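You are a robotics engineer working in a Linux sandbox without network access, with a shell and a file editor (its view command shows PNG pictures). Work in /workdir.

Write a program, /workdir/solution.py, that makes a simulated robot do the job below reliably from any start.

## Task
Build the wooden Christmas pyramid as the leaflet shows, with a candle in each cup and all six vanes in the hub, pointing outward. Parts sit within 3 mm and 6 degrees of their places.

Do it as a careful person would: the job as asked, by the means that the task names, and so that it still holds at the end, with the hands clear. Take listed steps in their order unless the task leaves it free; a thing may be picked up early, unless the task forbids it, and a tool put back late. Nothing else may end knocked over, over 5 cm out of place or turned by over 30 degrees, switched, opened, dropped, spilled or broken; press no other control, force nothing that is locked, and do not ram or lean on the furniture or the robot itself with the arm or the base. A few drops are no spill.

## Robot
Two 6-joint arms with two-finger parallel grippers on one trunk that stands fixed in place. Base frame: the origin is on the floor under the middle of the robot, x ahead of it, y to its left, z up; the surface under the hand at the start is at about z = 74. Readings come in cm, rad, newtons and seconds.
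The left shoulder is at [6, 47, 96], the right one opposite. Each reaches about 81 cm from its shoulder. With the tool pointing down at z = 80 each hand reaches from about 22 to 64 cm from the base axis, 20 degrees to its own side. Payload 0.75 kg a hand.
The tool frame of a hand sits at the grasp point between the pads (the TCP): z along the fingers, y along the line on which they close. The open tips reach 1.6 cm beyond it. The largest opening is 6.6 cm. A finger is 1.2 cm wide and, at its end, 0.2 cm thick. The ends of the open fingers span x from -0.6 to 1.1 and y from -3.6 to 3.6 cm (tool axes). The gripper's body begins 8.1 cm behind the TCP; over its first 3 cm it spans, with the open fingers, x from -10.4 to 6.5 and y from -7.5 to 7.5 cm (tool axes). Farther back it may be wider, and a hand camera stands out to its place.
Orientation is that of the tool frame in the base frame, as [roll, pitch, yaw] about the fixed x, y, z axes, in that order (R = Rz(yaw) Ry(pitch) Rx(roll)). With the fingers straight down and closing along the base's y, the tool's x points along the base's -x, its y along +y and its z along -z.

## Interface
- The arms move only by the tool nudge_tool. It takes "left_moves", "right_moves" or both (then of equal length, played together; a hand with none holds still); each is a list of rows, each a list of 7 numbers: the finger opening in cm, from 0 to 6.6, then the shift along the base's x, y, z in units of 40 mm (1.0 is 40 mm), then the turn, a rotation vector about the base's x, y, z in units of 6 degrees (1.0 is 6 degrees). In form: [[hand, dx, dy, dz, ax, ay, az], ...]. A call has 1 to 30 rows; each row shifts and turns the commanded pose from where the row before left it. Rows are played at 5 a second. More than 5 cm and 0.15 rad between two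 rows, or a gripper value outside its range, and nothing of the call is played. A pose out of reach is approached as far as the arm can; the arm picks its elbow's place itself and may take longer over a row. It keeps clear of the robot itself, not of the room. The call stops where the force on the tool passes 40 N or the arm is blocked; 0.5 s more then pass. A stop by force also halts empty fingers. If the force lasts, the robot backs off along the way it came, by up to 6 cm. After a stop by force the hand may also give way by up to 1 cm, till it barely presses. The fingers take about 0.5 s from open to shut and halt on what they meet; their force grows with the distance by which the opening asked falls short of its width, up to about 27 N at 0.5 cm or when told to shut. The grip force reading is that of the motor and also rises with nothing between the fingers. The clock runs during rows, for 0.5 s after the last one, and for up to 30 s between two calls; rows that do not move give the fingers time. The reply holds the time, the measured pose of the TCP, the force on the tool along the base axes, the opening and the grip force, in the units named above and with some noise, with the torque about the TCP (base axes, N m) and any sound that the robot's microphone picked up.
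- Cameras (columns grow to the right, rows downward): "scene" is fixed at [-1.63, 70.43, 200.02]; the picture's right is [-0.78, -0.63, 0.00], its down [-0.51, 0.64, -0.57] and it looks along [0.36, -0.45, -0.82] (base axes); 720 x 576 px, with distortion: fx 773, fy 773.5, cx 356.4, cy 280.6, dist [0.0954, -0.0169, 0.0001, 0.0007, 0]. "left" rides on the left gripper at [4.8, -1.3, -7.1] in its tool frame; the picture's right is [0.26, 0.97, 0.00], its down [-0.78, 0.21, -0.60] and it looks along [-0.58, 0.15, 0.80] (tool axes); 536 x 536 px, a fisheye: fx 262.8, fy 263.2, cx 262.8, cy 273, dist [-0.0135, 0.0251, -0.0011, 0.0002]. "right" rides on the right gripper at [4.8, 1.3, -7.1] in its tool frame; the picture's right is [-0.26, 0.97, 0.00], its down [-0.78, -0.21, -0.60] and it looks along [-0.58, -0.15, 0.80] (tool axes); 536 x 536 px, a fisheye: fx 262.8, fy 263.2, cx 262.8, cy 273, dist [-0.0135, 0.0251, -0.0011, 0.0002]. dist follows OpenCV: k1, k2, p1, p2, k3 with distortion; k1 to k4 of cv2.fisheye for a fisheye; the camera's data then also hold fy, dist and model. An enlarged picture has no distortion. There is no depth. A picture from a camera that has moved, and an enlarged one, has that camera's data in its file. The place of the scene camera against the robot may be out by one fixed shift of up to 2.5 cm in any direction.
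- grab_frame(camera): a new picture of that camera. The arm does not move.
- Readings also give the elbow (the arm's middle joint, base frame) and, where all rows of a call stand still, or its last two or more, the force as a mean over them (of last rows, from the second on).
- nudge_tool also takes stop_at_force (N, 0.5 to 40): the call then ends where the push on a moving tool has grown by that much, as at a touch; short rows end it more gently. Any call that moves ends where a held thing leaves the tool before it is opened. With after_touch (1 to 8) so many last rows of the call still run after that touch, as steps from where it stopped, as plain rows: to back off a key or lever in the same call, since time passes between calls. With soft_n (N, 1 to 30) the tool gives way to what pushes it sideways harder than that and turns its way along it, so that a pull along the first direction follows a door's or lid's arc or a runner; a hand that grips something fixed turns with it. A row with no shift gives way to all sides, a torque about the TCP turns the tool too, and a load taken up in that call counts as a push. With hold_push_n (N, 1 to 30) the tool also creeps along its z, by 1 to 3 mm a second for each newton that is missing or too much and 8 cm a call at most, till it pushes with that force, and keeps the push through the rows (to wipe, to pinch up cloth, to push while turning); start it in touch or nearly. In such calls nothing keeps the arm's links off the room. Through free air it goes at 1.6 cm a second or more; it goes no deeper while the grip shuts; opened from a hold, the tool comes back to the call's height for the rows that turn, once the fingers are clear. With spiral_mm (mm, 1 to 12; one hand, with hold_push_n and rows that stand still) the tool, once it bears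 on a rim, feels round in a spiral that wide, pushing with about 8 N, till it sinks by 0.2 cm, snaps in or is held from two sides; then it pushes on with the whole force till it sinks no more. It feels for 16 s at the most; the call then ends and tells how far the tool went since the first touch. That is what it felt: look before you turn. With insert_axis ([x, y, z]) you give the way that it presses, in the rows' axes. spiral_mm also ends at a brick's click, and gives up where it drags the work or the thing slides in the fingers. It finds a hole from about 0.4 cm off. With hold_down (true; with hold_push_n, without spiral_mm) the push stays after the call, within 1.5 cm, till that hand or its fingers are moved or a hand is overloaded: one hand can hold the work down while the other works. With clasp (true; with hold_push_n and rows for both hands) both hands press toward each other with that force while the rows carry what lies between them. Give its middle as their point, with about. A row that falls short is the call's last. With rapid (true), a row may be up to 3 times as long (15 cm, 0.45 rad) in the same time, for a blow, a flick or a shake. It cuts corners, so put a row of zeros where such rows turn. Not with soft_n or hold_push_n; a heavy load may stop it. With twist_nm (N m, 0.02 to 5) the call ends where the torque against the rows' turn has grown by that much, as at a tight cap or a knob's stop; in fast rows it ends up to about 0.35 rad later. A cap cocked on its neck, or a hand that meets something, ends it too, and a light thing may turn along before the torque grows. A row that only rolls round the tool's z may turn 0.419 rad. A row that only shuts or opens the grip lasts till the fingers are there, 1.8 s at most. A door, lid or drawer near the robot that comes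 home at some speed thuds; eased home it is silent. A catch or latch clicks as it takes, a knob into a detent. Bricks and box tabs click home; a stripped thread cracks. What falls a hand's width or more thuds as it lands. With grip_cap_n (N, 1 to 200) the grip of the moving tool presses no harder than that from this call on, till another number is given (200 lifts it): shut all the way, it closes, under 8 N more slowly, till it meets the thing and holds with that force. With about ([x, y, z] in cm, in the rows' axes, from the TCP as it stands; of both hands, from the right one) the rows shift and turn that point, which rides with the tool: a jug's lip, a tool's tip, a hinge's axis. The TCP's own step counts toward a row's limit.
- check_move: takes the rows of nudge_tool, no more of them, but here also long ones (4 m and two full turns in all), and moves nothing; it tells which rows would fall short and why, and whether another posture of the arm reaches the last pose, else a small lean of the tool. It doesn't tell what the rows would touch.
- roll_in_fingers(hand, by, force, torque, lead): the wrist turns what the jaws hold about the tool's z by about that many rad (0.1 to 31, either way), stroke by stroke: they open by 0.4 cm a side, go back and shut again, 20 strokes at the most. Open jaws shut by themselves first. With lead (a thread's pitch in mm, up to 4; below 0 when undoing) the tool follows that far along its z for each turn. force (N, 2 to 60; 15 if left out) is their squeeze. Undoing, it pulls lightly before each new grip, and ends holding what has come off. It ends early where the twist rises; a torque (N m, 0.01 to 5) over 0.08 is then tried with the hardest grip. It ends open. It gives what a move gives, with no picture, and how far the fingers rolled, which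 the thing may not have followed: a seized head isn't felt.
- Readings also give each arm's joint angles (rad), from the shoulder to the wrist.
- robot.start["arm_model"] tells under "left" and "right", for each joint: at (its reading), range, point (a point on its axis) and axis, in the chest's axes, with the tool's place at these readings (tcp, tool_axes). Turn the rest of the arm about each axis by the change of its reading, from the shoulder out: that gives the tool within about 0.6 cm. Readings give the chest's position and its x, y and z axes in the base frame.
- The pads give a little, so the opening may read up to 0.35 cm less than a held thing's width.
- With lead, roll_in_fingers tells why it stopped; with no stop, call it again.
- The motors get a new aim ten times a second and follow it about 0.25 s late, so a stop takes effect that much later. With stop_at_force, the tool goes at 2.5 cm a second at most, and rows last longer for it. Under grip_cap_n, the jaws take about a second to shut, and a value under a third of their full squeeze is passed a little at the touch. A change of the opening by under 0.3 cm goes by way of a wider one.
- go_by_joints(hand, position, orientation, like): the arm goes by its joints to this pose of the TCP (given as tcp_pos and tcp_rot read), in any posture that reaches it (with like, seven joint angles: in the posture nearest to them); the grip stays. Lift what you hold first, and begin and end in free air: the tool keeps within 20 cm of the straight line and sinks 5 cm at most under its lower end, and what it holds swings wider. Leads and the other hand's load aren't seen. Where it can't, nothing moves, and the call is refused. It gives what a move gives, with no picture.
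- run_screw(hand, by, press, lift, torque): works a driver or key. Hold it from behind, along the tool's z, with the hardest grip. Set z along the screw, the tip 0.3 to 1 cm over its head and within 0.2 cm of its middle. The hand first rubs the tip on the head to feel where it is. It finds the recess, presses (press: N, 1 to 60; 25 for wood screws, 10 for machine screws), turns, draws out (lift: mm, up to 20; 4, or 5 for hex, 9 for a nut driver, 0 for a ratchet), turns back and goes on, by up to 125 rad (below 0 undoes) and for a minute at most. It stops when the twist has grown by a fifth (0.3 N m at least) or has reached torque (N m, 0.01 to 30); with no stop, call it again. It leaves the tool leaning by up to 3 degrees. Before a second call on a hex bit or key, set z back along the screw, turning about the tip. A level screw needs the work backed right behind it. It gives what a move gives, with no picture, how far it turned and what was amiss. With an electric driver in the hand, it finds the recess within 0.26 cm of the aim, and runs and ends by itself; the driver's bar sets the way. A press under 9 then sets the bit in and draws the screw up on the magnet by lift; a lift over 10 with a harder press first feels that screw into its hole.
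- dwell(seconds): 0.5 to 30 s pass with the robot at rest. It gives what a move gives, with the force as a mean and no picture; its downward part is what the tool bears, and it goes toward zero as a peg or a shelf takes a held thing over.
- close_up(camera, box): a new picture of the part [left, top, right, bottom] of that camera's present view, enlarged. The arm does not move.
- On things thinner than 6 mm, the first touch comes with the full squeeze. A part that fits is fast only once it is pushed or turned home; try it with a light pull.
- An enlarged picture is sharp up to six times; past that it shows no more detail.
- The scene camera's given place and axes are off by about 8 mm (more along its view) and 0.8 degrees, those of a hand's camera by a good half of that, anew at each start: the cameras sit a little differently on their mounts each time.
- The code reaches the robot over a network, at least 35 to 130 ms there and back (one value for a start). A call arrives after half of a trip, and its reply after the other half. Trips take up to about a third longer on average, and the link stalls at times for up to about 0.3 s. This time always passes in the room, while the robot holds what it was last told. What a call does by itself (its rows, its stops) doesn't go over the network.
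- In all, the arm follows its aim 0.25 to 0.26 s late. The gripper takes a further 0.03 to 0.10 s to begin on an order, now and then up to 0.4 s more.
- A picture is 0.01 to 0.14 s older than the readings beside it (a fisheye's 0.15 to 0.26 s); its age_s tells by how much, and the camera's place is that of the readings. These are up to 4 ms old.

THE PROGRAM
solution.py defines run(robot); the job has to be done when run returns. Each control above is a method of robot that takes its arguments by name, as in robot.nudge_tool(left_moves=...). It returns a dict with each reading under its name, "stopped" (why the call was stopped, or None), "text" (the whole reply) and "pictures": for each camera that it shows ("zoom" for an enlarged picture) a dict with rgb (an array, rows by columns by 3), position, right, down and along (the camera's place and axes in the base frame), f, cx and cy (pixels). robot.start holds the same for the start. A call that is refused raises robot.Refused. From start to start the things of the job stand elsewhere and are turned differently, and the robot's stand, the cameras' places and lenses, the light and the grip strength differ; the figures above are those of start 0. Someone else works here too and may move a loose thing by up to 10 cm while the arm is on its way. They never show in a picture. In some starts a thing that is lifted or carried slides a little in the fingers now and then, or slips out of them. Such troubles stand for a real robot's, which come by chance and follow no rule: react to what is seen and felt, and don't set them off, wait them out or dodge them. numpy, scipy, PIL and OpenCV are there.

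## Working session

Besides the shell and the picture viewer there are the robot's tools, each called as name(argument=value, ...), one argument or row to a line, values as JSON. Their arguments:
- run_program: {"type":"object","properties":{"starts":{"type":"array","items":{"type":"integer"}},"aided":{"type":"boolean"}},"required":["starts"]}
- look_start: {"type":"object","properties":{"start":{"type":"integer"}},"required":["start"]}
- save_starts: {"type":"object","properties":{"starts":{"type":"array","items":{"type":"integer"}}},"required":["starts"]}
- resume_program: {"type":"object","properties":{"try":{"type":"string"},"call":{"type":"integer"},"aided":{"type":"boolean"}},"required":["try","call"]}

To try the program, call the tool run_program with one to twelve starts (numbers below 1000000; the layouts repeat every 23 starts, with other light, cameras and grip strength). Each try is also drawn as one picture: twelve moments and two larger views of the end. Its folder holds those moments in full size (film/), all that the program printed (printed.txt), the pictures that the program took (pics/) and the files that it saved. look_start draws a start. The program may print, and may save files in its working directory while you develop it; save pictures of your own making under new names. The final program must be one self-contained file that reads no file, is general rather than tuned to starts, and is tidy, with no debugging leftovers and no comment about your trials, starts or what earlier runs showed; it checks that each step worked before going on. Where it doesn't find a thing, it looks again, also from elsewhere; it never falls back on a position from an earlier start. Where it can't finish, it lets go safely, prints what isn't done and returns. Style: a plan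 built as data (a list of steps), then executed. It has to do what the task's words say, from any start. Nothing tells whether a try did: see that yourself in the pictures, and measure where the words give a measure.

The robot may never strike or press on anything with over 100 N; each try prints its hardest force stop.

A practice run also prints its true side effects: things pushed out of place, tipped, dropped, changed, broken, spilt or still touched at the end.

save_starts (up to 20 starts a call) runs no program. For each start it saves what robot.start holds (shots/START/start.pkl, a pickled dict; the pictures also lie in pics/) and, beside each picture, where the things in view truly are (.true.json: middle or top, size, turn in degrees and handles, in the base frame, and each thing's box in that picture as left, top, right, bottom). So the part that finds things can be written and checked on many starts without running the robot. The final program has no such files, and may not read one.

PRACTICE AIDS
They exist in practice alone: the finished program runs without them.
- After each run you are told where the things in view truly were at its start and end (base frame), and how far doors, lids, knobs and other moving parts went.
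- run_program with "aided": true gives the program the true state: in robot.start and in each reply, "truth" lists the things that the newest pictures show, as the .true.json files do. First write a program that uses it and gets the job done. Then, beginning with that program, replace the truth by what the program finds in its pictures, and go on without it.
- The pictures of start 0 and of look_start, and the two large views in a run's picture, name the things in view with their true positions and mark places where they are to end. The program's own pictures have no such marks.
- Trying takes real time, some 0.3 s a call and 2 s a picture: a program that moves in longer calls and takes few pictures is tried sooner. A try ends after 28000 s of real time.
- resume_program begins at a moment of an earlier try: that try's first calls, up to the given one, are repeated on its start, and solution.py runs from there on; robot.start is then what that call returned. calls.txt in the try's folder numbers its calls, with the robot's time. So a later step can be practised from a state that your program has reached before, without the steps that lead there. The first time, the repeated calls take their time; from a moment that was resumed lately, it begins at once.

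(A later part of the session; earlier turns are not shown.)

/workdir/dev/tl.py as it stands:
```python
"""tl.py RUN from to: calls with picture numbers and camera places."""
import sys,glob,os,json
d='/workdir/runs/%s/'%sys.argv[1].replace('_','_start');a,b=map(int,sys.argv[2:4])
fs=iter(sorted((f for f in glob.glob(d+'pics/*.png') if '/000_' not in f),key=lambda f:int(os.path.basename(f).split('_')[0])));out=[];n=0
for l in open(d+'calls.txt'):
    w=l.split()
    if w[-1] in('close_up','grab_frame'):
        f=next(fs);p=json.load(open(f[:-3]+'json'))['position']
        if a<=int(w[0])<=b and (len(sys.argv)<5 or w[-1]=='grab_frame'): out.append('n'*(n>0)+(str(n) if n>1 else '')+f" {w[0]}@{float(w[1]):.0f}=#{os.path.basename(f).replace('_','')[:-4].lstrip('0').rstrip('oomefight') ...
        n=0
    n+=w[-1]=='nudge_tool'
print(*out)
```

run_program(
  starts=[512,513,514,515,516,517,518,519,520,521,522,534],
)

```text
start 512: the program ran to its end; ended at 2366 s after 1106 calls; force stops 0; side effects: none; picture: runs/053_start512/film.png
truly, at the start (base frame, cm): pyramid base middle [50.9, 13.4, 83.0], turned -78.0 degrees; small red candle middle [28.8, 43.2, 78.1], turned -73.0 degrees; small red candle middle [30.0, 39.4, 78.1], turned -73.0 degrees; small red candle middle [31.1, 35.6, 78.1], turned -73.0 degrees; small red candle middle [32.3, 31.7, 78.1], turned -73.0 degrees; carousel spindle middle [58.3, 59.3, 83.9], turned -169.0 degrees; turned fir middle [51.3, 36.7, 78.0], turned 22.0 degrees; red crossbar middle [64.0, 45.9, 74.6], turned 0.0 degrees; fan hub middle [49.9, -11.6, 76.6], turned -66.0 degrees; fan vane middle [29.1, 13.1, 75.0], turned -164.0 degrees; fan vane middle [36.2, -6.5, 76.6], turned 0.0 degrees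; fan vane middle [36.2, -11.5, 76.6], turned 0.0 degrees; fan vane middle [27.9, -31.7, 75.0], turned -95.0 degrees; fan vane middle [36.2, -21.5, 76.6], turned 0.0 degrees; fan vane middle [51.6, -25.7, 75.0], turned -7.0 degrees; vane block middle [32.0, -14.0, 75.3], turned -90.0 degrees
truly, at the end (base frame, cm): pyramid base middle [50.9, 13.4, 83.0], turned -78.0 degrees; small red candle middle [45.8, 5.7, 79.8], turned -167.0 degrees; small red candle middle [55.9, 21.0, 79.8], turned 28.0 degrees; small red candle middle [58.6, 8.3, 79.8], turned -63.0 degrees; small red candle middle [43.2, 18.5, 79.8], turned -170.0 degrees; carousel spindle middle [60.1, 40.3, 83.6], turned 174.0 degrees; turned fir middle [51.3, 36.7, 78.0], turned 22.0 degrees; red crossbar middle [64.0, 45.9, 74.6], turned 0.0 degrees; fan hub middle [49.9, -11.6, 76.6], turned -66.0 degrees; fan vane middle [29.1, 13.1, 75.0], turned -164.0 degrees; fan vane middle [36.2, -6.5, 76.6], turned 0.0 degrees; fan vane middle [36.2, -11.5, 76.6], turned 0.0 degrees; fan vane middle [27.9, -31.7, 75.0], turned -95.0 degrees; fan vane middle [36.2, -21.5, 76.6], turned 0.0 degrees; fan vane middle [51.6, -25.7, 75.0], turned -7.0 degrees; candle block middle [30.6, 37.5, 75.0], turned -73.0 degrees
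Setback: the left arm stopped in row 15 (left hand): the held thing left the tool; the commanded pose is now the measured one
Setback: the spindle is nowhere to be seen
Setback: the spindle is not where it was
Setback: the spindle is nowhere to be seen
Setback: the spindle is not where it was
Setback: the spindle is nowhere to be seen
Setback: the spindle is not where it was
Setback: the spindle is nowhere to be seen
Setback: the spindle is not where it was
Setback: the spindle is nowhere to be seen
Setback: the spindle is not where it was
Setback: the spindle is nowhere to be seen
Setback: the spindle is not where it was
Setback: the spindle is nowhere to be seen
Setback: the spindle is not where it was
Setback: the spindle is nowhere to be seen
Setback: the spindle is not where it was
Setback: the spindle is nowhere to be seen
Setback: the spindle is not where it was
Setback: the spindle is nowhere to be seen
Setback: the spindle is not where it was
Setback: the spindle is nowhere to be seen
Setback: the spindle is not where it was
Setback: the spindle is nowhere to be seen
Setback: the spindle is not where it was
Setback: the spindle is nowhere to be seen
Setback: the spindle is not where it was
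Setback: the spindle is nowhere to be seen
Setback: the spindle is not where it was
Setback: the spindle is nowhere to be seen
Setback: the spindle is not where it was
Setback: the spindle is nowhere to be seen
Setback: the spindle is not where it was
Not done: spindle in the bearing, fir over the spindle, crossbar on the posts, hub on the spindle, vane 1 in the hub, vane 2 in the hub, vane 3 in the hub, vane 4 in the hub, vane 5 in the hub, vane 6 in the hub

start 513: the program ran to its end; ended at 2108 s after 1375 calls; force stops 0; side effects: none; picture: runs/053_start513/film.png
truly, at the start (base frame, cm): pyramid base middle [55.8, 2.8, 83.0], turned -89.0 degrees; small red candle middle [33.7, 35.2, 78.1], turned -78.0 degrees; small red candle middle [34.5, 31.3, 78.1], turned -78.0 degrees; small red candle middle [35.4, 27.4, 78.1], turned -78.0 degrees; small red candle middle [36.3, 23.5, 78.1], turned -78.0 degrees; carousel spindle middle [49.2, 41.8, 83.9], turned 141.0 degrees; turned fir middle [32.1, 9.8, 78.0], turned -159.0 degrees; red crossbar middle [65.3, 31.5, 74.6], turned -134.0 degrees; fan hub middle [58.2, -18.2, 76.6], turned -53.0 degrees; fan vane middle [35.0, -7.7, 75.0], turned 133.0 degrees; fan vane middle [44.4, -19.7, 75.0], turned 97.0 degrees; fan vane middle [43.0, -49.1, 75.0], turned -2.0 degrees; fan vane middle [41.2, -31.5, 76.6], turned 0.0 degrees; fan vane middle [62.8, -33.8, 75.0], turned 109.0 degrees; fan vane middle [37.5, -43.3, 76.0], turned 0.0 degrees; candle block middle [35.0, 29.4, 75.0], turned -78.0 degrees
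truly, at the end (base frame, cm): pyramid base middle [52.5, 1.9, 83.0], turned -102.0 degrees; small red candle middle [60.3, 6.8, 79.8], turned -24.0 degrees; small red candle middle [44.8, -3.1, 79.8], turned 106.0 degrees; small red candle middle [57.5, -5.9, 79.8], turned -75.0 degrees; small red candle middle [47.5, 9.6, 79.8], turned -82.0 degrees; carousel spindle middle [52.5, 1.9, 86.1], turned 63.0 degrees; turned fir middle [52.5, 1.9, 82.6], turned -2.0 degrees; red crossbar middle [52.6, 1.8, 91.1], turned 78.0 degrees; fan hub middle [52.5, 2.0, 95.8], turned 130.0 degrees; fan vane middle [55.1, 9.1, 95.5], turned 70.0 degrees; fan vane middle [50.0, -5.2, 95.5], turned -110.0 degrees; fan vane middle [57.4, -3.8, 95.5], turned -50.0 degrees; fan vane middle [47.7, 7.8, 95.5], turned 130.0 degrees; fan vane middle [60.0, 3.2, 95.5], turned 10.0 degrees; fan vane middle [45.1, 0.5, 95.5], turned -168.0 degrees; candle block middle [35.1, 29.3, 75.0], turned -77.0 degrees
Setback: the left arm stopped in row 9 (left hand): the held thing left the tool; the commanded pose is now the measured one
Setback: the jaws missed the vane
Setback: the left arm stopped in row 4 (left hand): the held thing left the tool; the commanded pose is now the measured one
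The pyramid is built.

start 514: the program ran to its end; ended at 1653 s after 1157 calls; force stops 0; side effects: none; picture: runs/053_start514/film.png
truly, at the start (base frame, cm): pyramid base middle [51.1, -3.3, 83.0], turned 90.0 degrees; small red candle middle [27.9, 29.2, 78.1], turned -78.0 degrees; small red candle middle [28.8, 25.3, 78.1], turned -78.0 degrees; small red candle middle [29.7, 21.4, 78.1], turned -78.0 degrees; small red candle middle [30.5, 17.5, 78.1], turned -78.0 degrees; carousel spindle middle [38.2, 24.6, 83.4], turned 103.0 degrees; turned fir middle [30.6, -2.9, 78.0], turned 42.0 degrees; red crossbar middle [58.3, 24.1, 74.6], turned 53.0 degrees; fan hub middle [57.5, -26.9, 76.6], turned -75.0 degrees; fan vane middle [41.7, -20.1, 75.0], turned -177.0 degrees; fan vane middle [30.7, -13.6, 75.0], turned 177.0 degrees; fan vane middle [26.3, -34.9, 75.0], turned 86.0 degrees; fan vane middle [45.4, -29.6, 75.0], turned -13.0 degrees; fan vane middle [48.8, -41.0, 75.0], turned -10.0 degrees; fan vane middle [34.7, -44.8, 75.3], turned 93.0 degrees; spindle block middle [42.5, 15.9, 75.0], turned -88.0 degrees
truly, at the end (base frame, cm): pyramid base middle [51.1, -3.3, 83.0], turned 90.0 degrees; small red candle middle [44.6, 3.2, 79.8], turned -135.0 degrees; small red candle middle [44.7, -9.8, 79.8], turned 105.0 degrees; small red candle middle [57.6, 3.2, 79.8], turned 105.0 degrees; small red candle middle [57.7, -9.7, 79.8], turned -76.0 degrees; carousel spindle middle [51.1, -3.2, 86.1], turned -27.0 degrees; turned fir middle [51.1, -3.2, 82.6], turned -60.0 degrees; red crossbar middle [51.2, -3.3, 91.1], turned -90.0 degrees; fan hub middle [51.1, -3.2, 95.8], turned -175.0 degrees; fan vane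 middle [48.1, -10.2, 95.5], turned -112.0 degrees; fan vane middle [54.3, 3.7, 95.5], turned 65.0 degrees; fan vane middle [43.5, -3.9, 95.5], turned -175.0 degrees; fan vane middle [58.6, -2.5, 95.5], turned 5.0 degrees; fan vane middle [55.5, -9.4, 95.5], turned -54.0 degrees; fan vane middle [46.7, 3.0, 95.5], turned 125.0 degrees; vane block middle [32.0, -34.0, 75.3], turned -90.0 degrees
The pyramid is built.

start 515: the program ran to its end; ended at 1710 s after 1143 calls; force stops 0; side effects: none; picture: runs/053_start515/film.png
truly, at the start (base frame, cm): pyramid base middle [54.2, -1.1, 83.0], turned 174.0 degrees; small red candle middle [33.9, 25.2, 78.1], turned -84.0 degrees; small red candle middle [34.3, 21.2, 78.1], turned -84.0 degrees; small red candle middle [34.8, 17.3, 78.1], turned -84.0 degrees; small red candle middle [35.2, 13.3, 78.1], turned -84.0 degrees; carousel spindle middle [47.8, 43.6, 83.9], turned 152.0 degrees; turned fir middle [32.7, 34.2, 78.0], turned -80.0 degrees; red crossbar middle [69.9, 21.2, 74.6], turned -103.0 degrees; fan hub middle [62.8, -20.8, 76.6], turned -88.0 degrees; fan vane middle [34.3, 1.9, 75.0], turned 137.0 degrees; fan vane middle [49.8, -21.1, 75.0], turned 102.0 degrees; fan vane middle [56.6, -48.7, 75.0], turned -13.0 degrees; fan vane middle [63.5, -36.1, 75.0], turned -51.0 degrees; fan vane middle [39.8, -31.9, 76.6], turned 10.0 degrees; fan vane middle [40.7, -36.8, 76.6], turned 10.0 degrees; candle block middle [34.5, 19.3, 75.0], turned -84.0 degrees
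truly, at the end (base frame, cm): pyramid base middle [54.2, -1.2, 83.0], turned 174.0 degrees; small red candle middle [48.5, 6.0, 79.8], turned -126.0 degrees; small red candle middle [61.4, 4.6, 79.8], turned 128.0 degrees; small red candle middle [47.1, -7.0, 79.8], turned -174.0 degrees; small red candle middle [60.0, -8.4, 79.8], turned -156.0 degrees; carousel spindle middle [54.2, -1.2, 86.1], turned 169.0 degrees; turned fir middle [54.2, -1.3, 82.6], turned -23.0 degrees; red crossbar middle [54.3, -1.3, 91.1], turned 174.0 degrees; fan hub middle [54.2, -1.3, 95.8], turned -81.0 degrees; fan vane middle [61.3, -4.0, 95.5], turned -21.0 degrees; fan vane middle [55.5, -8.7, 95.5], turned -79.0 degrees; fan vane middle [48.3, -6.0, 95.5], turned -141.0 degrees; fan vane middle [47.1, 1.5, 95.5], turned 159.0 degrees; fan vane middle [53.0, 6.2, 95.5], turned 99.0 degrees; fan vane middle [60.1, 3.4, 95.5], turned 39.0 degrees; vane block middle [34.5, -25.4, 75.3], turned -79.0 degrees
The pyramid is built.

start 516: the program ran to its end; ended at 1864 s after 1309 calls; force stops 0; side effects: none; picture: runs/053_start516/film.png
truly, at the start (base frame, cm): pyramid base middle [54.8, 9.0, 83.0], turned -90.0 degrees; small red candle middle [36.2, 43.8, 78.1], turned -92.0 degrees; small red candle middle [36.0, 39.8, 78.1], turned -92.0 degrees; small red candle middle [35.8, 35.8, 78.1], turned -92.0 degrees; small red candle middle [35.7, 31.8, 78.1], turned -92.0 degrees; carousel spindle middle [35.4, 55.7, 83.9], turned -81.0 degrees; turned fir middle [38.4, 24.0, 78.0], turned -42.0 degrees; red crossbar middle [54.4, 30.0, 74.6], turned -18.0 degrees; fan hub middle [60.0, -13.9, 76.6], turned 137.0 degrees; fan vane middle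 [32.2, -4.8, 75.0], turned -99.0 degrees; fan vane middle [37.6, 7.6, 75.0], turned -47.0 degrees; fan vane middle [41.9, -18.5, 76.6], turned 0.0 degrees; fan vane middle [54.0, -36.6, 75.0], turned -110.0 degrees; fan vane middle [41.8, -28.5, 76.6], turned 0.0 degrees; fan vane middle [30.6, -28.5, 75.0], turned 79.0 degrees; vane block middle [37.7, -21.0, 75.3], turned -90.0 degrees
truly, at the end (base frame, cm): pyramid base middle [54.9, 9.1, 83.0], turned -89.0 degrees; small red candle middle [48.3, 15.5, 79.8], turned -59.0 degrees; small red candle middle [48.4, 2.5, 79.8], turned -177.0 degrees; small red candle middle [61.5, 2.6, 79.8], turned -44.0 degrees; small red candle middle [61.3, 15.6, 79.8], turned -15.0 degrees; carousel spindle middle [54.9, 9.0, 86.1], turned 116.0 degrees; turned fir middle [54.9, 9.0, 82.6], turned -138.0 degrees; red crossbar middle [54.9, 9.0, 91.1], turned 91.0 degrees; fan hub middle [54.8, 9.0, 95.8], turned -94.0 degrees; fan vane middle [61.7, 12.2, 95.5], turned 25.0 degrees; fan vane middle [61.1, 4.8, 95.5], turned -34.0 degrees; fan vane middle [48.5, 13.2, 95.5], turned 146.0 degrees; fan vane middle [54.3, 1.5, 95.5], turned -94.0 degrees; fan vane middle [55.5, 16.6, 95.5], turned 84.0 degrees; fan vane middle [48.0, 5.7, 95.5], turned -154.0 degrees; candle block middle [35.9, 37.8, 75.0], turned -92.0 degrees
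Setback: the crossbar does not get down to the table here
The pyramid is built.

start 517: the program ran to its end; ended at 2000 s after 1325 calls; force stops 0; side effects: none; picture: runs/053_start517/film.png
truly, at the start (base frame, cm): pyramid base middle [52.4, 0.5, 83.0], turned -93.0 degrees; small red candle middle [34.1, 32.6, 78.1], turned -96.0 degrees; small red candle middle [33.7, 28.6, 78.1], turned -96.0 degrees; small red candle middle [33.3, 24.7, 78.1], turned -96.0 degrees; small red candle middle [32.9, 20.7, 78.1], turned -96.0 degrees; carousel spindle middle [51.5, 20.4, 83.4], turned -130.0 degrees; turned fir middle [31.7, 10.7, 78.0], turned 111.0 degrees; red crossbar middle [64.7, 22.0, 74.6], turned -109.0 degrees; fan hub middle [57.9, -35.0, 76.6], turned -163.0 degrees; fan vane middle [43.2, -19.2, 76.6], turned -1.0 degrees; fan vane middle [33.6, -13.1, 75.0], turned -172.0 degrees; fan vane middle [62.0, -19.8, 75.0], turned 106.0 degrees; fan vane middle [47.3, -33.5, 75.0], turned -97.0 degrees; fan vane middle [33.5, -26.5, 75.0], turned -104.0 degrees; fan vane middle [39.1, -45.7, 76.1], turned 67.0 degrees; candle block middle [33.5, 26.7, 75.0], turned -96.0 degrees
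truly, at the end (base frame, cm): pyramid base middle [49.9, -3.9, 83.0], turned -85.0 degrees; small red candle middle [42.8, 2.1, 79.8], turned -75.0 degrees; small red candle middle [44.0, -10.9, 79.8], turned 140.0 degrees; small red candle middle [57.0, -9.8, 79.8], turned -72.0 degrees; small red candle middle [55.8, 3.1, 79.8], turned -10.0 degrees; carousel spindle middle [49.9, -3.8, 86.1], turned -32.0 degrees; turned fir middle [49.9, -3.8, 82.6], turned 47.0 degrees; red crossbar middle [49.9, -3.9, 91.1], turned -85.0 degrees; fan hub middle [49.9, -3.9, 95.8], turned 128.0 degrees; fan vane middle [45.2, 2.1, 95.6], turned 128.0 degrees; fan vane middle [54.6, -9.8, 95.5], turned -52.0 degrees; fan vane middle [57.4, -2.8, 95.5], turned 8.0 degrees; fan vane middle [52.7, 3.1, 95.5], turned 68.0 degrees; fan vane middle [47.2, -10.9, 95.5], turned -110.0 degrees; fan vane middle [42.4, -4.9, 95.5], turned -172.0 degrees; vane block middle [38.9, -31.7, 75.3], turned -91.0 degrees
The pyramid is built.

start 518: the program ran to its end; ended at 1631 s after 1128 calls; force stops 0; side effects: none; picture: runs/053_start518/film.png
truly, at the start (base frame, cm): pyramid base middle [50.2, 2.2, 83.0], turned -100.0 degrees; small red candle middle [34.3, 36.8, 78.1], turned -87.0 degrees; small red candle middle [34.5, 32.8, 78.1], turned -87.0 degrees; small red candle middle [34.7, 28.8, 78.1], turned -87.0 degrees; small red candle middle [34.9, 24.8, 78.1], turned -87.0 degrees; carousel spindle middle [46.4, 41.3, 83.9], turned 80.0 degrees; turned fir middle [43.3, 22.7, 78.0], turned 42.0 degrees; red crossbar middle [73.9, 32.3, 74.6], turned -40.0 degrees; fan hub middle [54.8, -20.3, 76.6], turned 129.0 degrees; fan vane middle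 [42.0, -13.9, 75.0], turned -31.0 degrees; fan vane middle [31.4, -31.2, 75.0], turned -106.0 degrees; fan vane middle [65.3, -20.1, 75.0], turned 89.0 degrees; fan vane middle [41.2, -31.5, 76.6], turned 0.0 degrees; fan vane middle [54.5, -38.5, 75.0], turned 159.0 degrees; fan vane middle [55.5, -53.7, 75.0], turned 24.0 degrees; vane block middle [37.0, -29.0, 75.3], turned -90.0 degrees
truly, at the end (base frame, cm): pyramid base middle [50.2, 2.2, 83.0], turned -100.0 degrees; small red candle middle [55.5, -5.3, 79.8], turned -131.0 degrees; small red candle middle [42.7, -3.1, 79.8], turned 36.0 degrees; small red candle middle [45.0, 9.7, 79.8], turned -130.0 degrees; small red candle middle [57.8, 7.4, 79.8], turned 139.0 degrees; carousel spindle middle [50.2, 2.1, 86.1], turned 169.0 degrees; turned fir middle [50.2, 2.1, 82.6], turned 12.0 degrees; red crossbar middle [50.3, 2.2, 91.1], turned -100.0 degrees; fan hub middle [50.2, 2.2, 95.8], turned -101.0 degrees; fan vane middle [51.7, 9.6, 95.5], turned 78.0 degrees; fan vane middle [44.5, 7.1, 95.5], turned 139.0 degrees; fan vane middle [56.0, -2.8, 95.5], turned -41.0 degrees; fan vane middle [43.1, -0.4, 95.5], turned -160.0 degrees; fan vane middle [57.4, 4.7, 95.5], turned 19.0 degrees; fan vane middle [48.8, -5.3, 95.5], turned -101.0 degrees; candle block middle [34.8, 30.8, 75.0], turned -88.0 degrees
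Setback: the left arm stopped in row 11 (left hand): the held thing left the tool; the commanded pose is now the measured one
The pyramid is built.

start 519: the program ran to its end; ended at 1867 s after 1213 calls; force stops 0; side effects: none; picture: runs/053_start519/film.png
truly, at the start (base frame, cm): pyramid base middle [55.5, -1.4, 83.0], turned 106.0 degrees; small red candle middle [33.7, 28.2, 78.1], turned -83.0 degrees; small red candle middle [34.1, 24.2, 78.1], turned -83.0 degrees; small red candle middle [34.6, 20.2, 78.1], turned -83.0 degrees; small red candle middle [35.0, 16.2, 78.1], turned -83.0 degrees; carousel spindle middle [65.6, 33.2, 83.4], turned -29.0 degrees; turned fir middle [36.7, -2.7, 78.0], turned 6.0 degrees; red crossbar middle [62.3, 16.8, 74.6], turned 10.0 degrees; fan hub middle [63.1, -25.6, 76.6], turned 24.0 degrees; fan vane middle [47.0, -27.7, 75.0], turned 75.0 degrees; fan vane middle [35.4, -17.5, 75.0], turned 59.0 degrees; fan vane middle [40.0, -57.2, 75.0], turned -162.0 degrees; fan vane middle [64.3, -38.4, 75.0], turned -46.0 degrees; fan vane middle [46.2, -44.1, 75.0], turned 80.0 degrees; fan vane middle [54.1, -41.1, 75.0], turned -93.0 degrees; candle block middle [34.3, 22.2, 75.0], turned -83.0 degrees
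truly, at the end (base frame, cm): pyramid base middle [51.4, -0.6, 83.0], turned 85.0 degrees; small red candle middle [44.4, -6.5, 79.8], turned 40.0 degrees; small red candle middle [57.3, -7.7, 79.8], turned -126.0 degrees; small red candle middle [58.5, 5.3, 79.8], turned -5.0 degrees; small red candle middle [45.5, 6.4, 79.8], turned -97.0 degrees; carousel spindle middle [51.4, -0.6, 86.1], turned -73.0 degrees; turned fir middle [51.5, -0.6, 82.6], turned -95.0 degrees; red crossbar middle [51.5, -0.7, 91.1], turned -95.0 degrees; fan hub middle [51.4, -0.7, 95.8], turned 82.0 degrees; fan vane middle [44.3, -3.4, 95.5], turned -159.0 degrees; fan vane middle [45.4, 4.0, 95.5], turned 142.0 degrees; fan vane middle [50.4, -8.2, 95.5], turned -98.0 degrees; fan vane middle [58.4, 2.1, 95.5], turned 21.0 degrees; fan vane middle [57.4, -5.3, 95.5], turned -38.0 degrees; fan vane middle [52.3, 6.9, 95.5], turned 82.0 degrees; vane block middle [37.1, -32.3, 75.3], turned -99.0 degrees
The pyramid is built.

start 520: the program ran to its end; ended at 1378 s after 997 calls; force stops 0; side effects: none; picture: runs/053_start520/film.png
truly, at the start (base frame, cm): pyramid base middle [40.2, 11.8, 83.0], turned -74.0 degrees; small red candle middle [30.1, 44.4, 78.1], turned -83.0 degrees; small red candle middle [30.6, 40.4, 78.1], turned -83.0 degrees; small red candle middle [31.1, 36.5, 78.1], turned -83.0 degrees; small red candle middle [31.6, 32.5, 78.1], turned -83.0 degrees; carousel spindle middle [61.9, 51.2, 83.4], turned 171.0 degrees; turned fir middle [42.2, 47.6, 78.0], turned -52.0 degrees; red crossbar middle [59.2, 19.0, 74.6], turned 99.0 degrees; fan hub middle [55.9, -9.1, 76.6], turned -85.0 degrees; fan vane middle [44.4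, -7.6, 75.0], turned -12.0 degrees; fan vane middle [32.3, -45.8, 75.0], turned -96.0 degrees; fan vane middle [35.4, -17.4, 76.6], turned 3.0 degrees; fan vane middle [47.2, -19.3, 75.0], turned 23.0 degrees; fan vane middle [57.7, -29.2, 75.0], turned 20.0 degrees; fan vane middle [44.0, -36.3, 75.0], turned -34.0 degrees; candle block middle [30.8, 38.4, 75.0], turned -83.0 degrees
truly, at the end (base frame, cm): pyramid base middle [40.2, 11.8, 83.0], turned -74.0 degrees; small red candle middle [35.7, 3.8, 79.8], turned 165.0 degrees; small red candle middle [44.7, 19.8, 79.8], turned -104.0 degrees; small red candle middle [48.2, 7.2, 79.8], turned -15.0 degrees; small red candle middle [32.2, 16.2, 79.8], turned -77.0 degrees; carousel spindle middle [40.2, 11.8, 86.1], turned 90.0 degrees; turned fir middle [40.2, 11.8, 82.6], turned 64.0 degrees; red crossbar middle [40.2, 11.8, 91.1], turned 106.0 degrees; fan hub middle [40.3, 11.8, 95.8], turned -93.0 degrees; fan vane middle [40.9, 19.3, 95.5], turned 84.0 degrees; fan vane middle [33.5, 8.4, 95.5], turned -153.0 degrees; fan vane middle [39.7, 4.2, 95.5], turned -95.0 degrees; fan vane middle [47.0, 15.2, 95.5], turned 27.0 degrees; fan vane middle [46.6, 7.6, 95.5], turned -33.0 degrees; fan vane middle [33.9, 16.0, 95.5], turned 147.0 degrees; candle block middle [30.8, 38.4, 75.0], turned -83.0 degrees
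The pyramid is built.

start 521: the program ran to its end; ended at 1621 s after 1104 calls; force stops 0; side effects: none; picture: runs/053_start521/film.png
truly, at the start (base frame, cm): pyramid base middle [54.4, 6.8, 83.0], turned 1.0 degrees; small red candle middle [35.3, 42.2, 78.1], turned -83.0 degrees; small red candle middle [35.7, 38.3, 78.1], turned -83.0 degrees; small red candle middle [36.2, 34.3, 78.1], turned -83.0 degrees; small red candle middle [36.6, 30.3, 78.1], turned -83.0 degrees; carousel spindle middle [69.5, 44.1, 83.9], turned -14.0 degrees; turned fir middle [55.8, 26.3, 78.0], turned 130.0 degrees; red crossbar middle [71.2, 28.2, 74.6], turned -48.0 degrees; fan hub middle [54.2, -16.5, 76.6], turned -66.0 degrees; fan vane middle [37.2, -3.5, 75.0], turned -132.0 degrees; fan vane middle [34.8, 16.9, 75.0], turned 165.0 degrees; fan vane middle [42.7, -29.3, 75.0], turned 85.0 degrees; fan vane middle [54.1, -40.1, 75.0], turned -9.0 degrees; fan vane middle [32.2, -22.6, 75.0], turned -98.0 degrees; fan vane middle [54.0, -35.8, 75.0], turned 172.0 degrees; candle block middle [36.0, 36.3, 75.0], turned -83.0 degrees
truly, at the end (base frame, cm): pyramid base middle [52.0, 6.7, 83.0], turned -10.0 degrees; small red candle middle [44.5, 1.4, 79.8], turned 94.0 degrees; small red candle middle [46.7, 14.2, 79.8], turned -39.0 degrees; small red candle middle [59.6, 11.9, 79.8], turned 156.0 degrees; small red candle middle [57.3, -0.8, 79.8], turned 171.0 degrees; carousel spindle middle [52.1, 6.7, 86.1], turned -47.0 degrees; turned fir middle [52.1, 6.6, 82.6], turned 135.0 degrees; red crossbar middle [52.1, 6.6, 91.1], turned -10.0 degrees; fan hub middle [52.0, 6.7, 95.8], turned 125.0 degrees; fan vane middle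 [59.6, 7.3, 95.5], turned 5.0 degrees; fan vane middle [55.2, 13.5, 95.5], turned 65.0 degrees; fan vane middle [56.4, 0.5, 95.5], turned -55.0 degrees; fan vane middle [44.5, 5.8, 95.5], turned -172.0 degrees; fan vane middle [48.9, -0.2, 95.5], turned -113.0 degrees; fan vane middle [47.6, 12.9, 95.5], turned 125.0 degrees; candle block middle [36.0, 36.3, 75.0], turned -84.0 degrees
Setback: the base is not where it was
The pyramid is built.

start 522: the program ran to its end; ended at 1596 s after 1127 calls; force stops 0; side effects: none; picture: runs/053_start522/film.png
truly, at the start (base frame, cm): pyramid base middle [47.0, 5.0, 83.0], turned -90.0 degrees; small red candle middle [27.3, 33.6, 78.1], turned -82.0 degrees; small red candle middle [27.9, 29.7, 78.1], turned -82.0 degrees; small red candle middle [28.4, 25.7, 78.1], turned -82.0 degrees; small red candle middle [29.0, 21.8, 78.1], turned -82.0 degrees; carousel spindle middle [40.2, 24.2, 83.9], turned -150.0 degrees; turned fir middle [63.6, 12.7, 78.0], turned 80.0 degrees; red crossbar middle [67.2, 33.2, 74.6], turned 17.0 degrees; fan hub middle [57.9, -19.6, 76.6], turned 51.0 degrees; fan vane middle [30.1, 1.9, 75.0], turned -137.0 degrees; fan vane middle [46.8, -13.8, 75.0], turned -82.0 degrees; fan vane middle [62.1, -31.8, 75.0], turned -36.0 degrees; fan vane middle [35.4, -25.0, 76.6], turned 2.0 degrees; fan vane middle [48.5, -32.8, 75.0], turned -30.0 degrees; fan vane middle [35.7, -35.0, 76.6], turned 2.0 degrees; vane block middle [31.1, -22.6, 75.3], turned -88.0 degrees
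truly, at the end (base frame, cm): pyramid base middle [47.1, 5.0, 83.0], turned -90.0 degrees; small red candle middle [40.5, -1.5, 79.8], turned 138.0 degrees; small red candle middle [53.5, -1.6, 79.8], turned -75.0 degrees; small red candle middle [53.6, 11.4, 79.8], turned 90.0 degrees; small red candle middle [40.6, 11.5, 79.8], turned -135.0 degrees; carousel spindle middle [47.1, 5.0, 86.1], turned 178.0 degrees; turned fir middle [47.1, 5.1, 82.6], turned 122.0 degrees; red crossbar middle [47.1, 5.0, 91.1], turned -90.0 degrees; fan hub middle [47.1, 5.0, 95.8], turned -39.0 degrees; fan vane middle [40.0, 2.3, 95.5], turned -159.0 degrees; fan vane middle [41.2, 9.8, 95.5], turned 141.0 degrees; fan vane middle [48.4, 12.5, 95.5], turned 78.0 degrees; fan vane middle [45.9, -2.5, 95.5], turned -99.0 degrees; fan vane middle [54.2, 7.7, 95.5], turned 20.0 degrees; fan vane middle [53.0, 0.3, 95.5], turned -39.0 degrees; candle block middle [28.2, 27.4, 75.0], turned -81.0 degrees
The pyramid is built.

start 534: the program ran to its end; ended at 1913 s after 1270 calls; force stops 0; side effects: none; picture: runs/053_start534/film.png
truly, at the start (base frame, cm): pyramid base middle [54.5, 0.4, 83.0], turned 19.0 degrees; small red candle middle [34.6, 28.9, 78.1], turned -84.0 degrees; small red candle middle [35.0, 25.0, 78.1], turned -84.0 degrees; small red candle middle [35.4, 21.0, 78.1], turned -84.0 degrees; small red candle middle [35.9, 17.0, 78.1], turned -84.0 degrees; carousel spindle middle [49.2, 41.6, 83.9], turned 66.0 degrees; turned fir middle [55.5, 20.8, 78.0], turned 65.0 degrees; red crossbar middle [70.9, 22.7, 74.6], turned -8.0 degrees; fan hub middle [46.5, -22.9, 76.6], turned 96.0 degrees; fan vane middle [33.3, -4.3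, 75.0], turned 46.0 degrees; fan vane middle [59.8, -32.2, 75.0], turned -105.0 degrees; fan vane middle [31.6, -40.2, 75.0], turned -112.0 degrees; fan vane middle [41.2, -31.5, 76.6], turned 0.0 degrees; fan vane middle [31.1, -26.7, 75.0], turned 75.0 degrees; fan vane middle [57.7, -42.9, 75.0], turned -23.0 degrees; candle block middle [35.2, 23.0, 75.0], turned -84.0 degrees
truly, at the end (base frame, cm): pyramid base middle [54.5, 0.4, 83.0], turned 19.0 degrees; small red candle middle [46.2, 4.5, 79.8], turned -131.0 degrees; small red candle middle [62.8, -3.6, 79.8], turned -146.0 degrees; small red candle middle [58.6, 8.6, 79.8], turned 79.0 degrees; small red candle middle [50.4, -7.8, 79.8], turned -58.0 degrees; carousel spindle middle [54.5, 0.4, 86.1], turned 138.0 degrees; turned fir middle [54.5, 0.4, 82.6], turned 125.0 degrees; red crossbar middle [54.5, 0.3, 91.1], turned -161.0 degrees; fan hub middle [54.4, 0.4, 95.8], turned -49.0 degrees; fan vane middle [56.9, 7.6, 95.5], turned 71.0 degrees; fan vane middle [59.5, -5.3, 95.5], turned -49.0 degrees; fan vane middle [47.0, -1.1, 95.5], turned -169.0 degrees; fan vane middle [49.5, 6.1, 95.5], turned 131.0 degrees; fan vane middle [52.2, -6.9, 95.5], turned -106.0 degrees; fan vane middle [61.9, 1.8, 95.5], turned 11.0 degrees; vane block middle [37.1, -29.0, 75.3], turned -89.0 degrees
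The pyramid is built.
```

```bash
cd /workdir; python3 dev/tl.py 053_512 270 400; ls dev; cat dev/stress.py | head -50; cat src/40_view.py
```

```text
n5 276@391=#313z(51,57,100) n3 281@401=#318l(45,49,96) n 284@407=#322l(50,18,101) n2 288@418=#326l(59,62,91) n2 292@428=#331l(36,29,88) n 295@442=#334l(28,23,110) n 298@446=#337l(46,21,111) n 301@450=#340l(51,36,110) n 304@455=#344l(39,53,110) n 307@459=#347l(26,53,110) n 310@464=#350l(30,41,110) n2 314@473=#354r(33,-19,110) n 317@476=#357r(37,-17,111) n 320@481=#361r(47,-26,110) n 323@485=#364r(46,-42,112) n 326@490=#367r(29,-52,110) n 329@495=#370r(34,-30,109) n2 333@518=#375l(56,59,92) n 336@526=#378l(44,26,98) n 339@531=#381l(54,19,101) n2 343@540=#386l(47,55,88) n 346@555=#389l(30,7,110) n 349@561=#392l(40,19,109) n 352@565=#395l(46,35,111) n 355@570=#399l(39,50,110) n 358@574=#402l(31,52,110) n 361@580=#405l(28,36,109) n2 365@589=#409r(30,-9,109) n 368@593=#412r(40,-16,111) n 371@598=#415r(50,-35,110) n 374@604=#419r(46,-43,110) n 377@608=#422r(31,-49,110) n 380@613=#425r(32,-42,109) n2 384@637=#430l(50,55,94) n2 388@646=#434l(57,18,100) n2 392@655=#438l(37,37,85) n2 396@667=#442l(65,56,100) n2 400@683=#447l(25,14,110)
alarm.py
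appr.py
chk.py
col.pkl
col.py
ctl.py
ctlan.py
dbg.py
det.py
det2.py
draw.py
drive0.py
drop.py
ed.py
exp1.py
exp2.py
fingerfit.py
fric.py
fric2.py
geofit.py
gs.py
head.py
ident.pkl
ident.py
ident2.py
kin0.py
ld.py
lib.py
mv.py
plan.py
rec.py
routes.py
routes2.py
second.py
stress.py
stuck.py
sur.py
sur2.py
t1.py
t2.py
t3.py
t4.py
t5.py
t6.py
t7.py
t8.py
tl.py
vanes.py
world0.pkl
world1.pkl
world103.pkl
world104.pkl
world105.pkl
world106.pkl
world107.pkl
world108.pkl
world109.pkl
world110.pkl
world111.pkl
world112.pkl
world113.pkl
world114.pkl
world115.pkl
world116.pkl
world117.pkl
world118.pkl
world119.pkl
world12.pkl
world120.pkl
world121.pkl
world122.pkl
world123.pkl
world124.pkl
world125.pkl
world13.pkl
world14.pkl
world15.pkl
world16.pkl
world17.pkl
world18.pkl
world19.pkl
world2.pkl
world20.pkl
world21.pkl
world226.pkl
world24.pkl
world25.pkl
world26.pkl
world27.pkl
world28.pkl
world3.pkl
world32.pkl
world33.pkl
world34.pkl
world37.pkl
world4.pkl
world45.pkl
world46.pkl
world52.pkl
world53.pkl
world54.pkl
world6.pkl
world7.pkl
world8.pkl
import sys;ARGS=sys.argv[1:]
__name__='x';exec(open('/workdir/dev/plan.py').read())
def shove(arm,tools,thing): out.append(f"shove{(tools[-1][:3,3]-tools[0][:3,3])[:2].round()}")
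def look_for(*a): pass
def sight(*a): pass
def disturb(cell,t,rng):
    others=[o.body for o in cell.things if t not in o.stack]
    for _ in range(200):
        s=about_z(rng.uniform(0,7))[:,0]*rng.uniform(5,10);m=t.middle*[1,1,0]
        T=pose(about_z(rng.uniform(-.6,.6)),m+s)@pose(p=-m)@t.T
        if clearance([(t.shape,T)],others,2)>1 and cell.inland(place(T,t.shape.corners)).min()>0: t.local=T;t.origin=T;return s
def go(cell,until):
    for n in range(40):
        if not undone(cell): return True
        step=undone(cell)[0]
        if step.part==until: return True
        t,legs=plan_step(cell,step);seats=free_seats(cell,step)
        st_=easier_stand(cell,t,[[s] for s in seats],0.6) if step.part=='candle' else None if legs else easier_stand(cell,t,[seats],10)
        if st_ is not None: st_=st_[3];B=cell.kit[0];B.nudges+=1;out.append('slide%s%.0f'%(gap(B.T,st_)[0][:2].round(),gap(B.T,st_)[1][2]/DEG));B.local=st_;continue
        h=legs and legs[-1].target.spin
        try:
            if h: out.append('turn');turn_hub(cell,legs[-1].target.host,np.clip(h,-1.3,1.3));continue
            if not legs:
                if t.parent: raise Lost(t)
                rake(cell,t);continue
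        except Setback:
            out.append('!'+t.kind)
            if out[-4:]==out[-1:]*4: return False
            continue
        out.append(t.kind[:1]+str(len(legs)))
        s=legs[-1].target;t.parent,t.local,t.seat=s.host,s.local,s
kind,until,seed0,n=ARGS[0],ARGS[1],int(ARGS[2]),int(ARGS[3])
for seed in range(seed0,seed0+n):
    rng=np.random.default_rng(seed);cell=world(str(103+seed%23));t=cell.all(kind);out=[];t0=time.time()
    if len(cell.things)<19: continue
    s=disturb(cell,t[0],rng);at=t[0].middle[:2].round()
    ok=go(cell,until);print(seed,'ok' if ok else 'FAIL',at,'%.0fs'%(time.time()-t0),*out,flush=True)
# ---------------------------------------------------------------- pictures

LENS_RIM, PALM_RIM = 1.03, 0.6
FINGER_TINT = np.array([1.08, 1.0, 0.92])


def likeness(rgb):
    """How well colours match each material, along a new last axis."""
    level = np.log(rgb + np.float32(8))
    rg, gb, light = level[..., 0] - level[..., 1], level[..., 1] - level[..., 2], rgb.max(-1)
    return np.stack([
        ramp(rg + gb, 0.12, 0.28) * ramp(rg + 0.4 * gb, 0.05, 0.13) * ramp(gb - rg, -0.2, -0.05),
        ramp(rg, 0.03, 0.15) * ramp(rg - gb, 0.85, 0.6) * ramp(gb - rg, 0.3, 0.1),
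        ramp(rg - gb, 0.22, 0.45) * ramp(rg, 0.22, 0.42),
        ramp(gb - rg, 0.2, 0.4) * ramp(rg, -0.02, -0.12),
        ramp(gb - rg, 0.1, 0.3) * ramp(gb, 0.35, 0.6) * ramp(rg, -0.15, -0.05),
        ramp(light, 100, 70) * ramp(np.abs(rg) + np.abs(gb), 0.5, 0.3),
        ramp(light, 100, 140) * ramp(rg + gb, -0.1, 0) * ramp(rg + gb, 0.6, 0.45),
        ramp(rg + gb, -0.04, -0.12) * ramp(gb, 0.08, 0.03) * ramp(light, 60, 90),
        np.ones_like(rg)], -1)


class View:
    """One picture with its lens and, once situated, the place of its camera."""

    def __init__(self, picture, balance=1.0):
        self.arm = self.readings = self.T = self.robot = None
        self.rgb = cv2.GaussianBlur(np.asarray(picture["rgb"], np.float32), (0, 0), 0.7) * np.float32(balance)
        self.size = np.array(self.rgb.shape[1::-1])
        self.focal = np.array([picture["f"], picture.get("fy", picture["f"])])
        self.centre = np.array([picture["cx"], picture["cy"]])
        self.fisheye = picture.get("model") == "fisheye"
        self.dist = picture.get("dist")

    @cached_property
    def materials(self):
        return np.moveaxis(likeness(self.rgb) * 255, -1, 0).astype(np.uint8)

    def project(self, points):
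        """Pixels of points in the camera's axes."""
        flat, depth, k = points[..., :2], points[..., 2:], self.dist
        if self.fisheye:
            r = norm(flat, axis=-1, keepdims=True) + 1e-9
            a = np.arctan2(r, depth)
            flat = flat / r * a * np.polyval([*k[3::-1], 1], np.minimum(a * a, 2.5))
        else:
            flat = flat / np.maximum(depth, 0.01)
            if k is not None:
                r2 = np.minimum((flat * flat).sum(-1, keepdims=True), 1.5)
                skew = np.array([k[3], k[2]])
                flat = flat * (1 + k[0] * r2 + k[1] * r2 * r2 + 2 * (flat @ skew)[..., None]) + r2 * skew
        return flat * self.focal + self.centre

    def holds(self, pixels, border=3):
        inside = ((pixels > border) & (pixels < self.size - 1 - border)).all(-1)
        if self.fisheye:
            angles = (pixels - self.centre) / self.focal
            inside &= (norm(angles, axis=-1) < LENS_RIM) & (angles[..., 1] < PALM_RIM)
        return inside

    def uncovered(self, bodies):
        """The pixels that show none of the bodies."""
        mask = np.ones(self.size[::-1], np.uint8)
        for shape, T in bodies:
            for hull in shape.hulls:
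                if len(hull) <= 16:
                    hull = (hull[:, None] + hull).reshape(-1, 3) / 2
                points = place(inverse(self.T) @ T, hull)
                points = points[points[:, 2] > 0.15 * norm(points, axis=1)]
                if len(points):
                    outline = cv2.convexHull(self.project(points).round().astype(np.int32))
                    cv2.polylines(cv2.fillConvexPoly(mask, outline, 0), [outline], True, 0, 3)
        return mask > 0

    def white_balance(self, fingers):
        """Colour gains that take out most of the cast that shows on the black fingers."""
        pixels = np.argwhere(~self.uncovered(fingers))
        cast = np.median(self.rgb[tuple(pixels[self.holds(pixels[:, ::-1])].T)], axis=0) / FINGER_TINT + 1
        return np.clip(cast.mean() / cast, 0.8, 1.25) ** 0.7

    def votes(self, points, colour, mask):
        """How well the colour shows at each point, and whether the point is in view and on the mask."""
        pixels = self.project(unplace(self.T, points).astype(np.float32))
        u, v = np.moveaxis(np.clip(pixels + 0.5, 0, self.size - 1).astype(int), -1, 0)
        seen = self.holds(pixels) & mask[v, u]
        return seen * self.materials[colour][v, u] / 255, seen

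    def sample(self, pixels):
        flat = pixels.reshape(len(pixels), -1, 2).astype(np.float32)
        found = cv2.remap(self.rgb, flat, None, cv2.INTER_LINEAR, borderMode=cv2.BORDER_REPLICATE)
        return found.reshape(*pixels.shape[:-1], 3)

    def frames(self, points, along, side):
        """Pixel, outward normal in the picture and pixels per cm for edge points in the camera's axes."""
        pixels = self.project(points)
        normals = unit(self.project(points + 1e-3 * along) - pixels)[:, ::-1] * [1, -1]
        scale = ((self.project(points + 1e-3 * side) - pixels) * normals).sum(1) * 1e3
        return pixels, normals * np.sign(scale)[:, None], np.abs(scale)

    def edges_near(self, pixels, normals, colour, rim, reach):
        """The likeliest edges on each normal: their offsets in pixels and their weights."""
        steps = np.arange(-reach - 5, reach + 6)
        lines = pixels[:, None] + steps[:, None] * normals[:, None]
        beside = (normals[:, ::-1] * [1, -1])[:, None, None] * np.array([-2.5, -0.8, 0.8, 2.5])[:, None]
        strips = self.sample(lines[:, :, None] + beside)
        profile = strips.mean(2)
        level = uniform_filter1d(profile, 13, axis=1, mode="nearest")[:, 1:-1] + 14

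        def contrast(change):
            grey = change.mean(-1, keepdims=True)
            return np.sqrt(grey[..., 0] ** 2 + 3 * ((change - grey) ** 2).sum(-1))

        change = profile[:, 2:] - profile[:, :-2]
        level = level[:, 4:-4]
        before, power, after = (contrast(change[:, 4 + k:change.shape[1] - 4 + k] / level) for k in (-1, 0, 1))
        askew = contrast((strips[:, 5:-5, 3] - strips[:, 5:-5, 0]) / level) / 2.5
        match = likeness(profile)[np.arange(len(pixels)), :, colour]
        inner, outer = match[:, 2:-8], match[:, 8:-2]
        match = np.where(rim[:, None], inner * (1 - 0.5 * outer), 0.6 * np.minimum(inner, outer))
        match = np.where(colour[:, None] == HOLE, change[:, 4:-4].sum(-1) < 0, match)
        weight = (0.06 + match) * power ** 2 / (power ** 2 + 0.008) * ramp(askew / (power + 1e-6), 0.7, 0.3)
        weight *= (power > before) & (power >= after) & (power > 0.03)
        offset = steps[5:-5] + np.clip((after - before) / (2 * (2 * power - before - after) + 1e-6), -0.5, 0.5)
        best = np.argsort(-weight, axis=1)[:, :4]
        return np.take_along_axis(offset, best, 1), np.take_along_axis(weight, best, 1)
```

```bash
cd /workdir; cat src/20_shape.py
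```

```text
# ---------------------------------------------------------------- shapes

PALE, DARK, RED, GREEN, BRASS, BLACK, PAPER, BLUE, HOLE = range(9)


class Shape:
    """A rigid body as edges to look for, surface points and convex solids."""

    def __init__(self):
        self.edges, self.limbs, self.skin, self.hulls = [], [], [], []
        self.portable, self.rocking, self.play = False, 0.002, np.full(3, 0.0003)

    def edge(self, points, along, first, second, colour, bevel=0.0):
        """Edge points between two faces, given by their normals."""
        ones = np.ones((len(points), 1))
        self.edges.append(np.hstack([points, ones * along, ones * first, ones * second, ones * colour, ones * bevel]))

    def line(self, a, b, first, second, colour, bevel=0.0):
        length = norm(b - a)
        points = a + shares(length, 0.2 + length / 25, 2)[:, None] * (b - a)
        self.edge(points, unit(b - a), first, second, colour, bevel)

    def cover(self, points, normals, colour):
        ones = np.ones((len(points), 1))
        self.skin.append(np.hstack([points, ones * normals, ones * colour]))

    def turned(self, profile, colour, at=(0, 0, 0)):
        """A lathe part; the profile lists (radius, height) from the foot up."""
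        path = np.array([(0, profile[0][1]), *profile, (0, profile[-1][1])], float)
        steps = np.diff(path, axis=0)
        normals = unit(steps[:, ::-1] * [1, -1])
        run = []
        for i, (r, z) in enumerate(profile):
            a, b = normals[i], normals[i + 1]
            bend = np.arctan2(a[0] * b[1] - a[1] * b[0], a @ b)
            if abs(bend) > 0.6:
                out = ring(int(16 + 7 * r))
                self.edge(at + r * out + z * Z, np.cross(Z, out), a[0] * out + a[1] * Z, b[0] * out + b[1] * Z, colour)
            run.append(at + r * ring(24 if r > 3 else 10) + z * Z)
            if bend < -0.01 or i == len(profile) - 1:
                if np.ptp(np.vstack(run)[:, 2]) > 0.05:
                    self.hulls.append(np.vstack(run))
                run = run[-1:]
        for start, step, n in zip(path, steps, normals):
            if abs(n[0]) > 0.5 and norm(step) > 0.25:
                for r, z in start + shares(norm(step), 0.25 + norm(step) / 25)[:, None] * step:
                    self.limbs.append([[*(at + z * Z), r, *n, colour]])
            for r, z in start + shares(norm(step), 0.7 + norm(step) / 15)[:, None] * step:
                out = ring(int(5 + 4 * r), z)
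                self.cover(at + r * out + z * Z, n[0] * out + n[1] * Z, colour)
        return self

    def prism(self, outline, low, high, colour, T=np.eye(4), bevel=0.0):
        """A convex outline, listed anticlockwise, drawn up from low to high."""
        flat = np.array(outline, float)
        foot, top = (place(T, np.c_[flat, np.full(len(flat), z)]) for z in (low, high))
        up = T[:3, 2]
        sides = unit(np.cross(np.roll(foot, -1, 0) - foot, up))
        for i, side in enumerate(sides):
            j = (i + 1) % len(flat)
            self.line(foot[i], foot[j], side, -up, colour, bevel)
            self.line(top[i], top[j], side, up, colour, bevel)
            self.line(foot[i], top[i], sides[i - 1], side, colour, bevel)
            for s in shares(high - low, 0.7):
                spread = shares(norm(foot[j] - foot[i]), 0.9)[:, None] * (foot[j] - foot[i])
                self.cover(foot[i] + spread + s * (high - low) * up, side, colour)
        size = np.ptp(flat, axis=0)
        grid = np.meshgrid(*(flat[:, k].min() + size[k] * shares(size[k], 0.45 + size[k] / 30) for k in (0, 1)))
        face = place(T, np.c_[grid[0].ravel(), grid[1].ravel(), np.full(grid[0].size, low)])
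        face = face[(face @ sides.T < (foot * sides).sum(1)).all(1)]
        self.cover(face, -up, colour)
        self.cover(face + (high - low) * up, up, colour)
        self.hulls.append(np.vstack([foot, top]))
        return self

    def box(self, low, high, colour, bevel=0.0):
        outline = [(low[0], low[1]), (high[0], low[1]), (high[0], high[1]), (low[0], high[1])]
        return self.prism(outline, low[2], high[2], colour, bevel=bevel)

    def bore(self, at, radius, facing=Z):
        out = ring(16)
        self.edge(at + radius * out, np.cross(Z, out), facing, -out, HOLE)
        return self

    def slot(self, T, length, width):
        corners = place(T, np.array([(-1, -1, 0), (1, -1, 0), (1, 1, 0), (-1, 1, 0)]) * [length / 2, width / 2, 0])
        for a, b in zip(corners, np.roll(corners, -1, 0)):
            self.line(a, b, Z, unit(np.cross(Z, b - a)), HOLE)
        return self

    def done(self):
        self.edges, self.skin = np.vstack(self.edges), np.vstack(self.skin)
        self.limbs = np.vstack(self.limbs) if self.limbs else np.zeros((0, 7))
        self.round = len(self.limbs) > 0
        self.solids = [np.unique(ConvexHull(h).equations.round(4) + 0.0, axis=0) for h in self.hulls]
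        self.planes, self.splits = np.vstack(self.solids), np.cumsum([len(s) for s in self.solids])[:-1]
        self.colour, self.plain = int(self.skin[0, 6]), np.ptp(self.skin[:, 6]) == 0
        self.middles = np.array([(h.min(0) + h.max(0)) / 2 for h in self.hulls])
        self.radii = np.array([norm(h - m, axis=1).max() for h, m in zip(self.hulls, self.middles)])
        self.corners = np.vstack(self.hulls)
        self.low, self.high = self.corners.min(0), self.corners.max(0)
        self.middle = (self.low + self.high) / 2
        self.radius = norm(self.corners - self.middle, axis=1).max()
        cloud = np.vstack([self.corners, self.edges[:, :3], self.skin[:, :3]])
        self.cloud = cloud[np.unique(np.round(cloud / (0.3 + self.radius / 22)), axis=0, return_index=True)[1]]
        return self

    @cached_property
    def rests(self):
        """The poses in which the body can lie on the table, upright first."""
        if not self.portable:
            return [pose(p=TABLE * Z)]
        weights = [ConvexHull(h).volume for h in self.hulls]
        centre = np.average([h.mean(0) for h in self.hulls], axis=0, weights=weights)
        faces = ConvexHull(self.corners).equations
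        found = {}
        for *down, offset in faces[np.argsort(faces[:, 2])]:
            height = -offset - centre @ down
            if (faces[:, :3] @ (centre + height * np.array(down)) + faces[:, 3]).max() < 1e-6:
                found.setdefault(round(height, 1), pose(turn_onto(np.array(down), -Z), (TABLE - offset) * Z))
        return [T for k, (height, T) in enumerate(found.items()) if k == 0 or height < min(found) + 2.5]

    def hides(self, eye, points, margin):
        """Which points lie behind or inside the body, seen from the eye."""
        hidden = np.zeros(len(points), bool)
        rays = points - eye
        to = self.middles - eye
        near = (to * to).sum(1) - (unit(rays) @ to.T) ** 2 < (self.radii + max(margin, 0)) ** 2
        for k in np.flatnonzero(near.any(0)):
            pick = np.flatnonzero(near[:, k] & ~hidden)
            planes = self.solids[k]
            rate = rays[pick] @ planes[:, :3].T + 1e-12
            cut = (margin - planes[:, :3] @ eye - planes[:, 3]) / rate
            enter = np.where(rate < 0, cut, 0).max(1, initial=0)
            hidden[pick] = enter < np.where(rate > 0, cut, 1).min(1, initial=1)
        return hidden

    def beyond(self, points):
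        """How far each point lies outside the bounding box."""
        return np.maximum(points - self.high, self.low - points).max(-1)

    def distances(self, points):
        """A lower bound of each point's distance from the body; below zero inside."""
        heights = self.planes[:, :3] @ points.T + self.planes[:, 3:]
        return np.min([part.max(0) for part in np.split(heights, self.splits)], axis=0)

    def distance(self, points, limit):
        points = points[self.beyond(points) < limit]
        return min(limit, self.distances(points).min()) if len(points) else limit

    def outline(self, eye):
        """Edge points that face the eye: place, direction, outward side, colour, whether on the silhouette."""
        P, along, first, second = (self.edges[:, k:k + 3] for k in (0, 3, 6, 9))
        colour, bevel = self.edges[:, 12], self.edges[:, 13:]
        view = unit(eye - P)
        a, b = (first * view).sum(1), (second * view).sum(1)
        hole = colour == HOLE
        side = unit(np.cross(view, along))
        side *= np.sign((side * np.where(hole[:, None], second, first + second)).sum(1, keepdims=True) + 1e-9)
        rim = (np.minimum(a, b) < 0) & ~hole
        keep = np.where(hole, a > 0.15, (np.maximum(a, b) > 0) & (rim | (np.minimum(a, b) > 0.2)))
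        keep &= np.abs((along * view).sum(1)) < 0.97
        core = (first + second) / (1 + (first * second).sum(1, keepdims=True))
        P = P + bevel * (np.where(rim[:, None], side, unit(core)) - core)
        centre, r, nr, nz = self.limbs[:, :3], *self.limbs[:, 3:6].T
        to = eye - centre
        cosine = (nr * r - nz * to[:, 2]) / (nr * np.hypot(to[:, 0], to[:, 1]) + 1e-9)
        found = [(P[keep], along[keep], side[keep], colour[keep], rim[keep])]
        keep = np.abs(cosine) < 0.9
        for way in (-1, 1):
            a = np.arctan2(to[:, 1], to[:, 0]) + way * np.arccos(np.clip(cosine, -1, 1))
            out = np.c_[np.cos(a), np.sin(a), 0 * a]
            limb = (centre + r[:, None] * out, nr[:, None] * Z - nz[:, None] * out,
                    nr[:, None] * out + nz[:, None] * Z, self.limbs[:, 6], keep)
            found.append([v[keep] for v in limb])
        return [np.concatenate(v) for v in zip(*found)]
```

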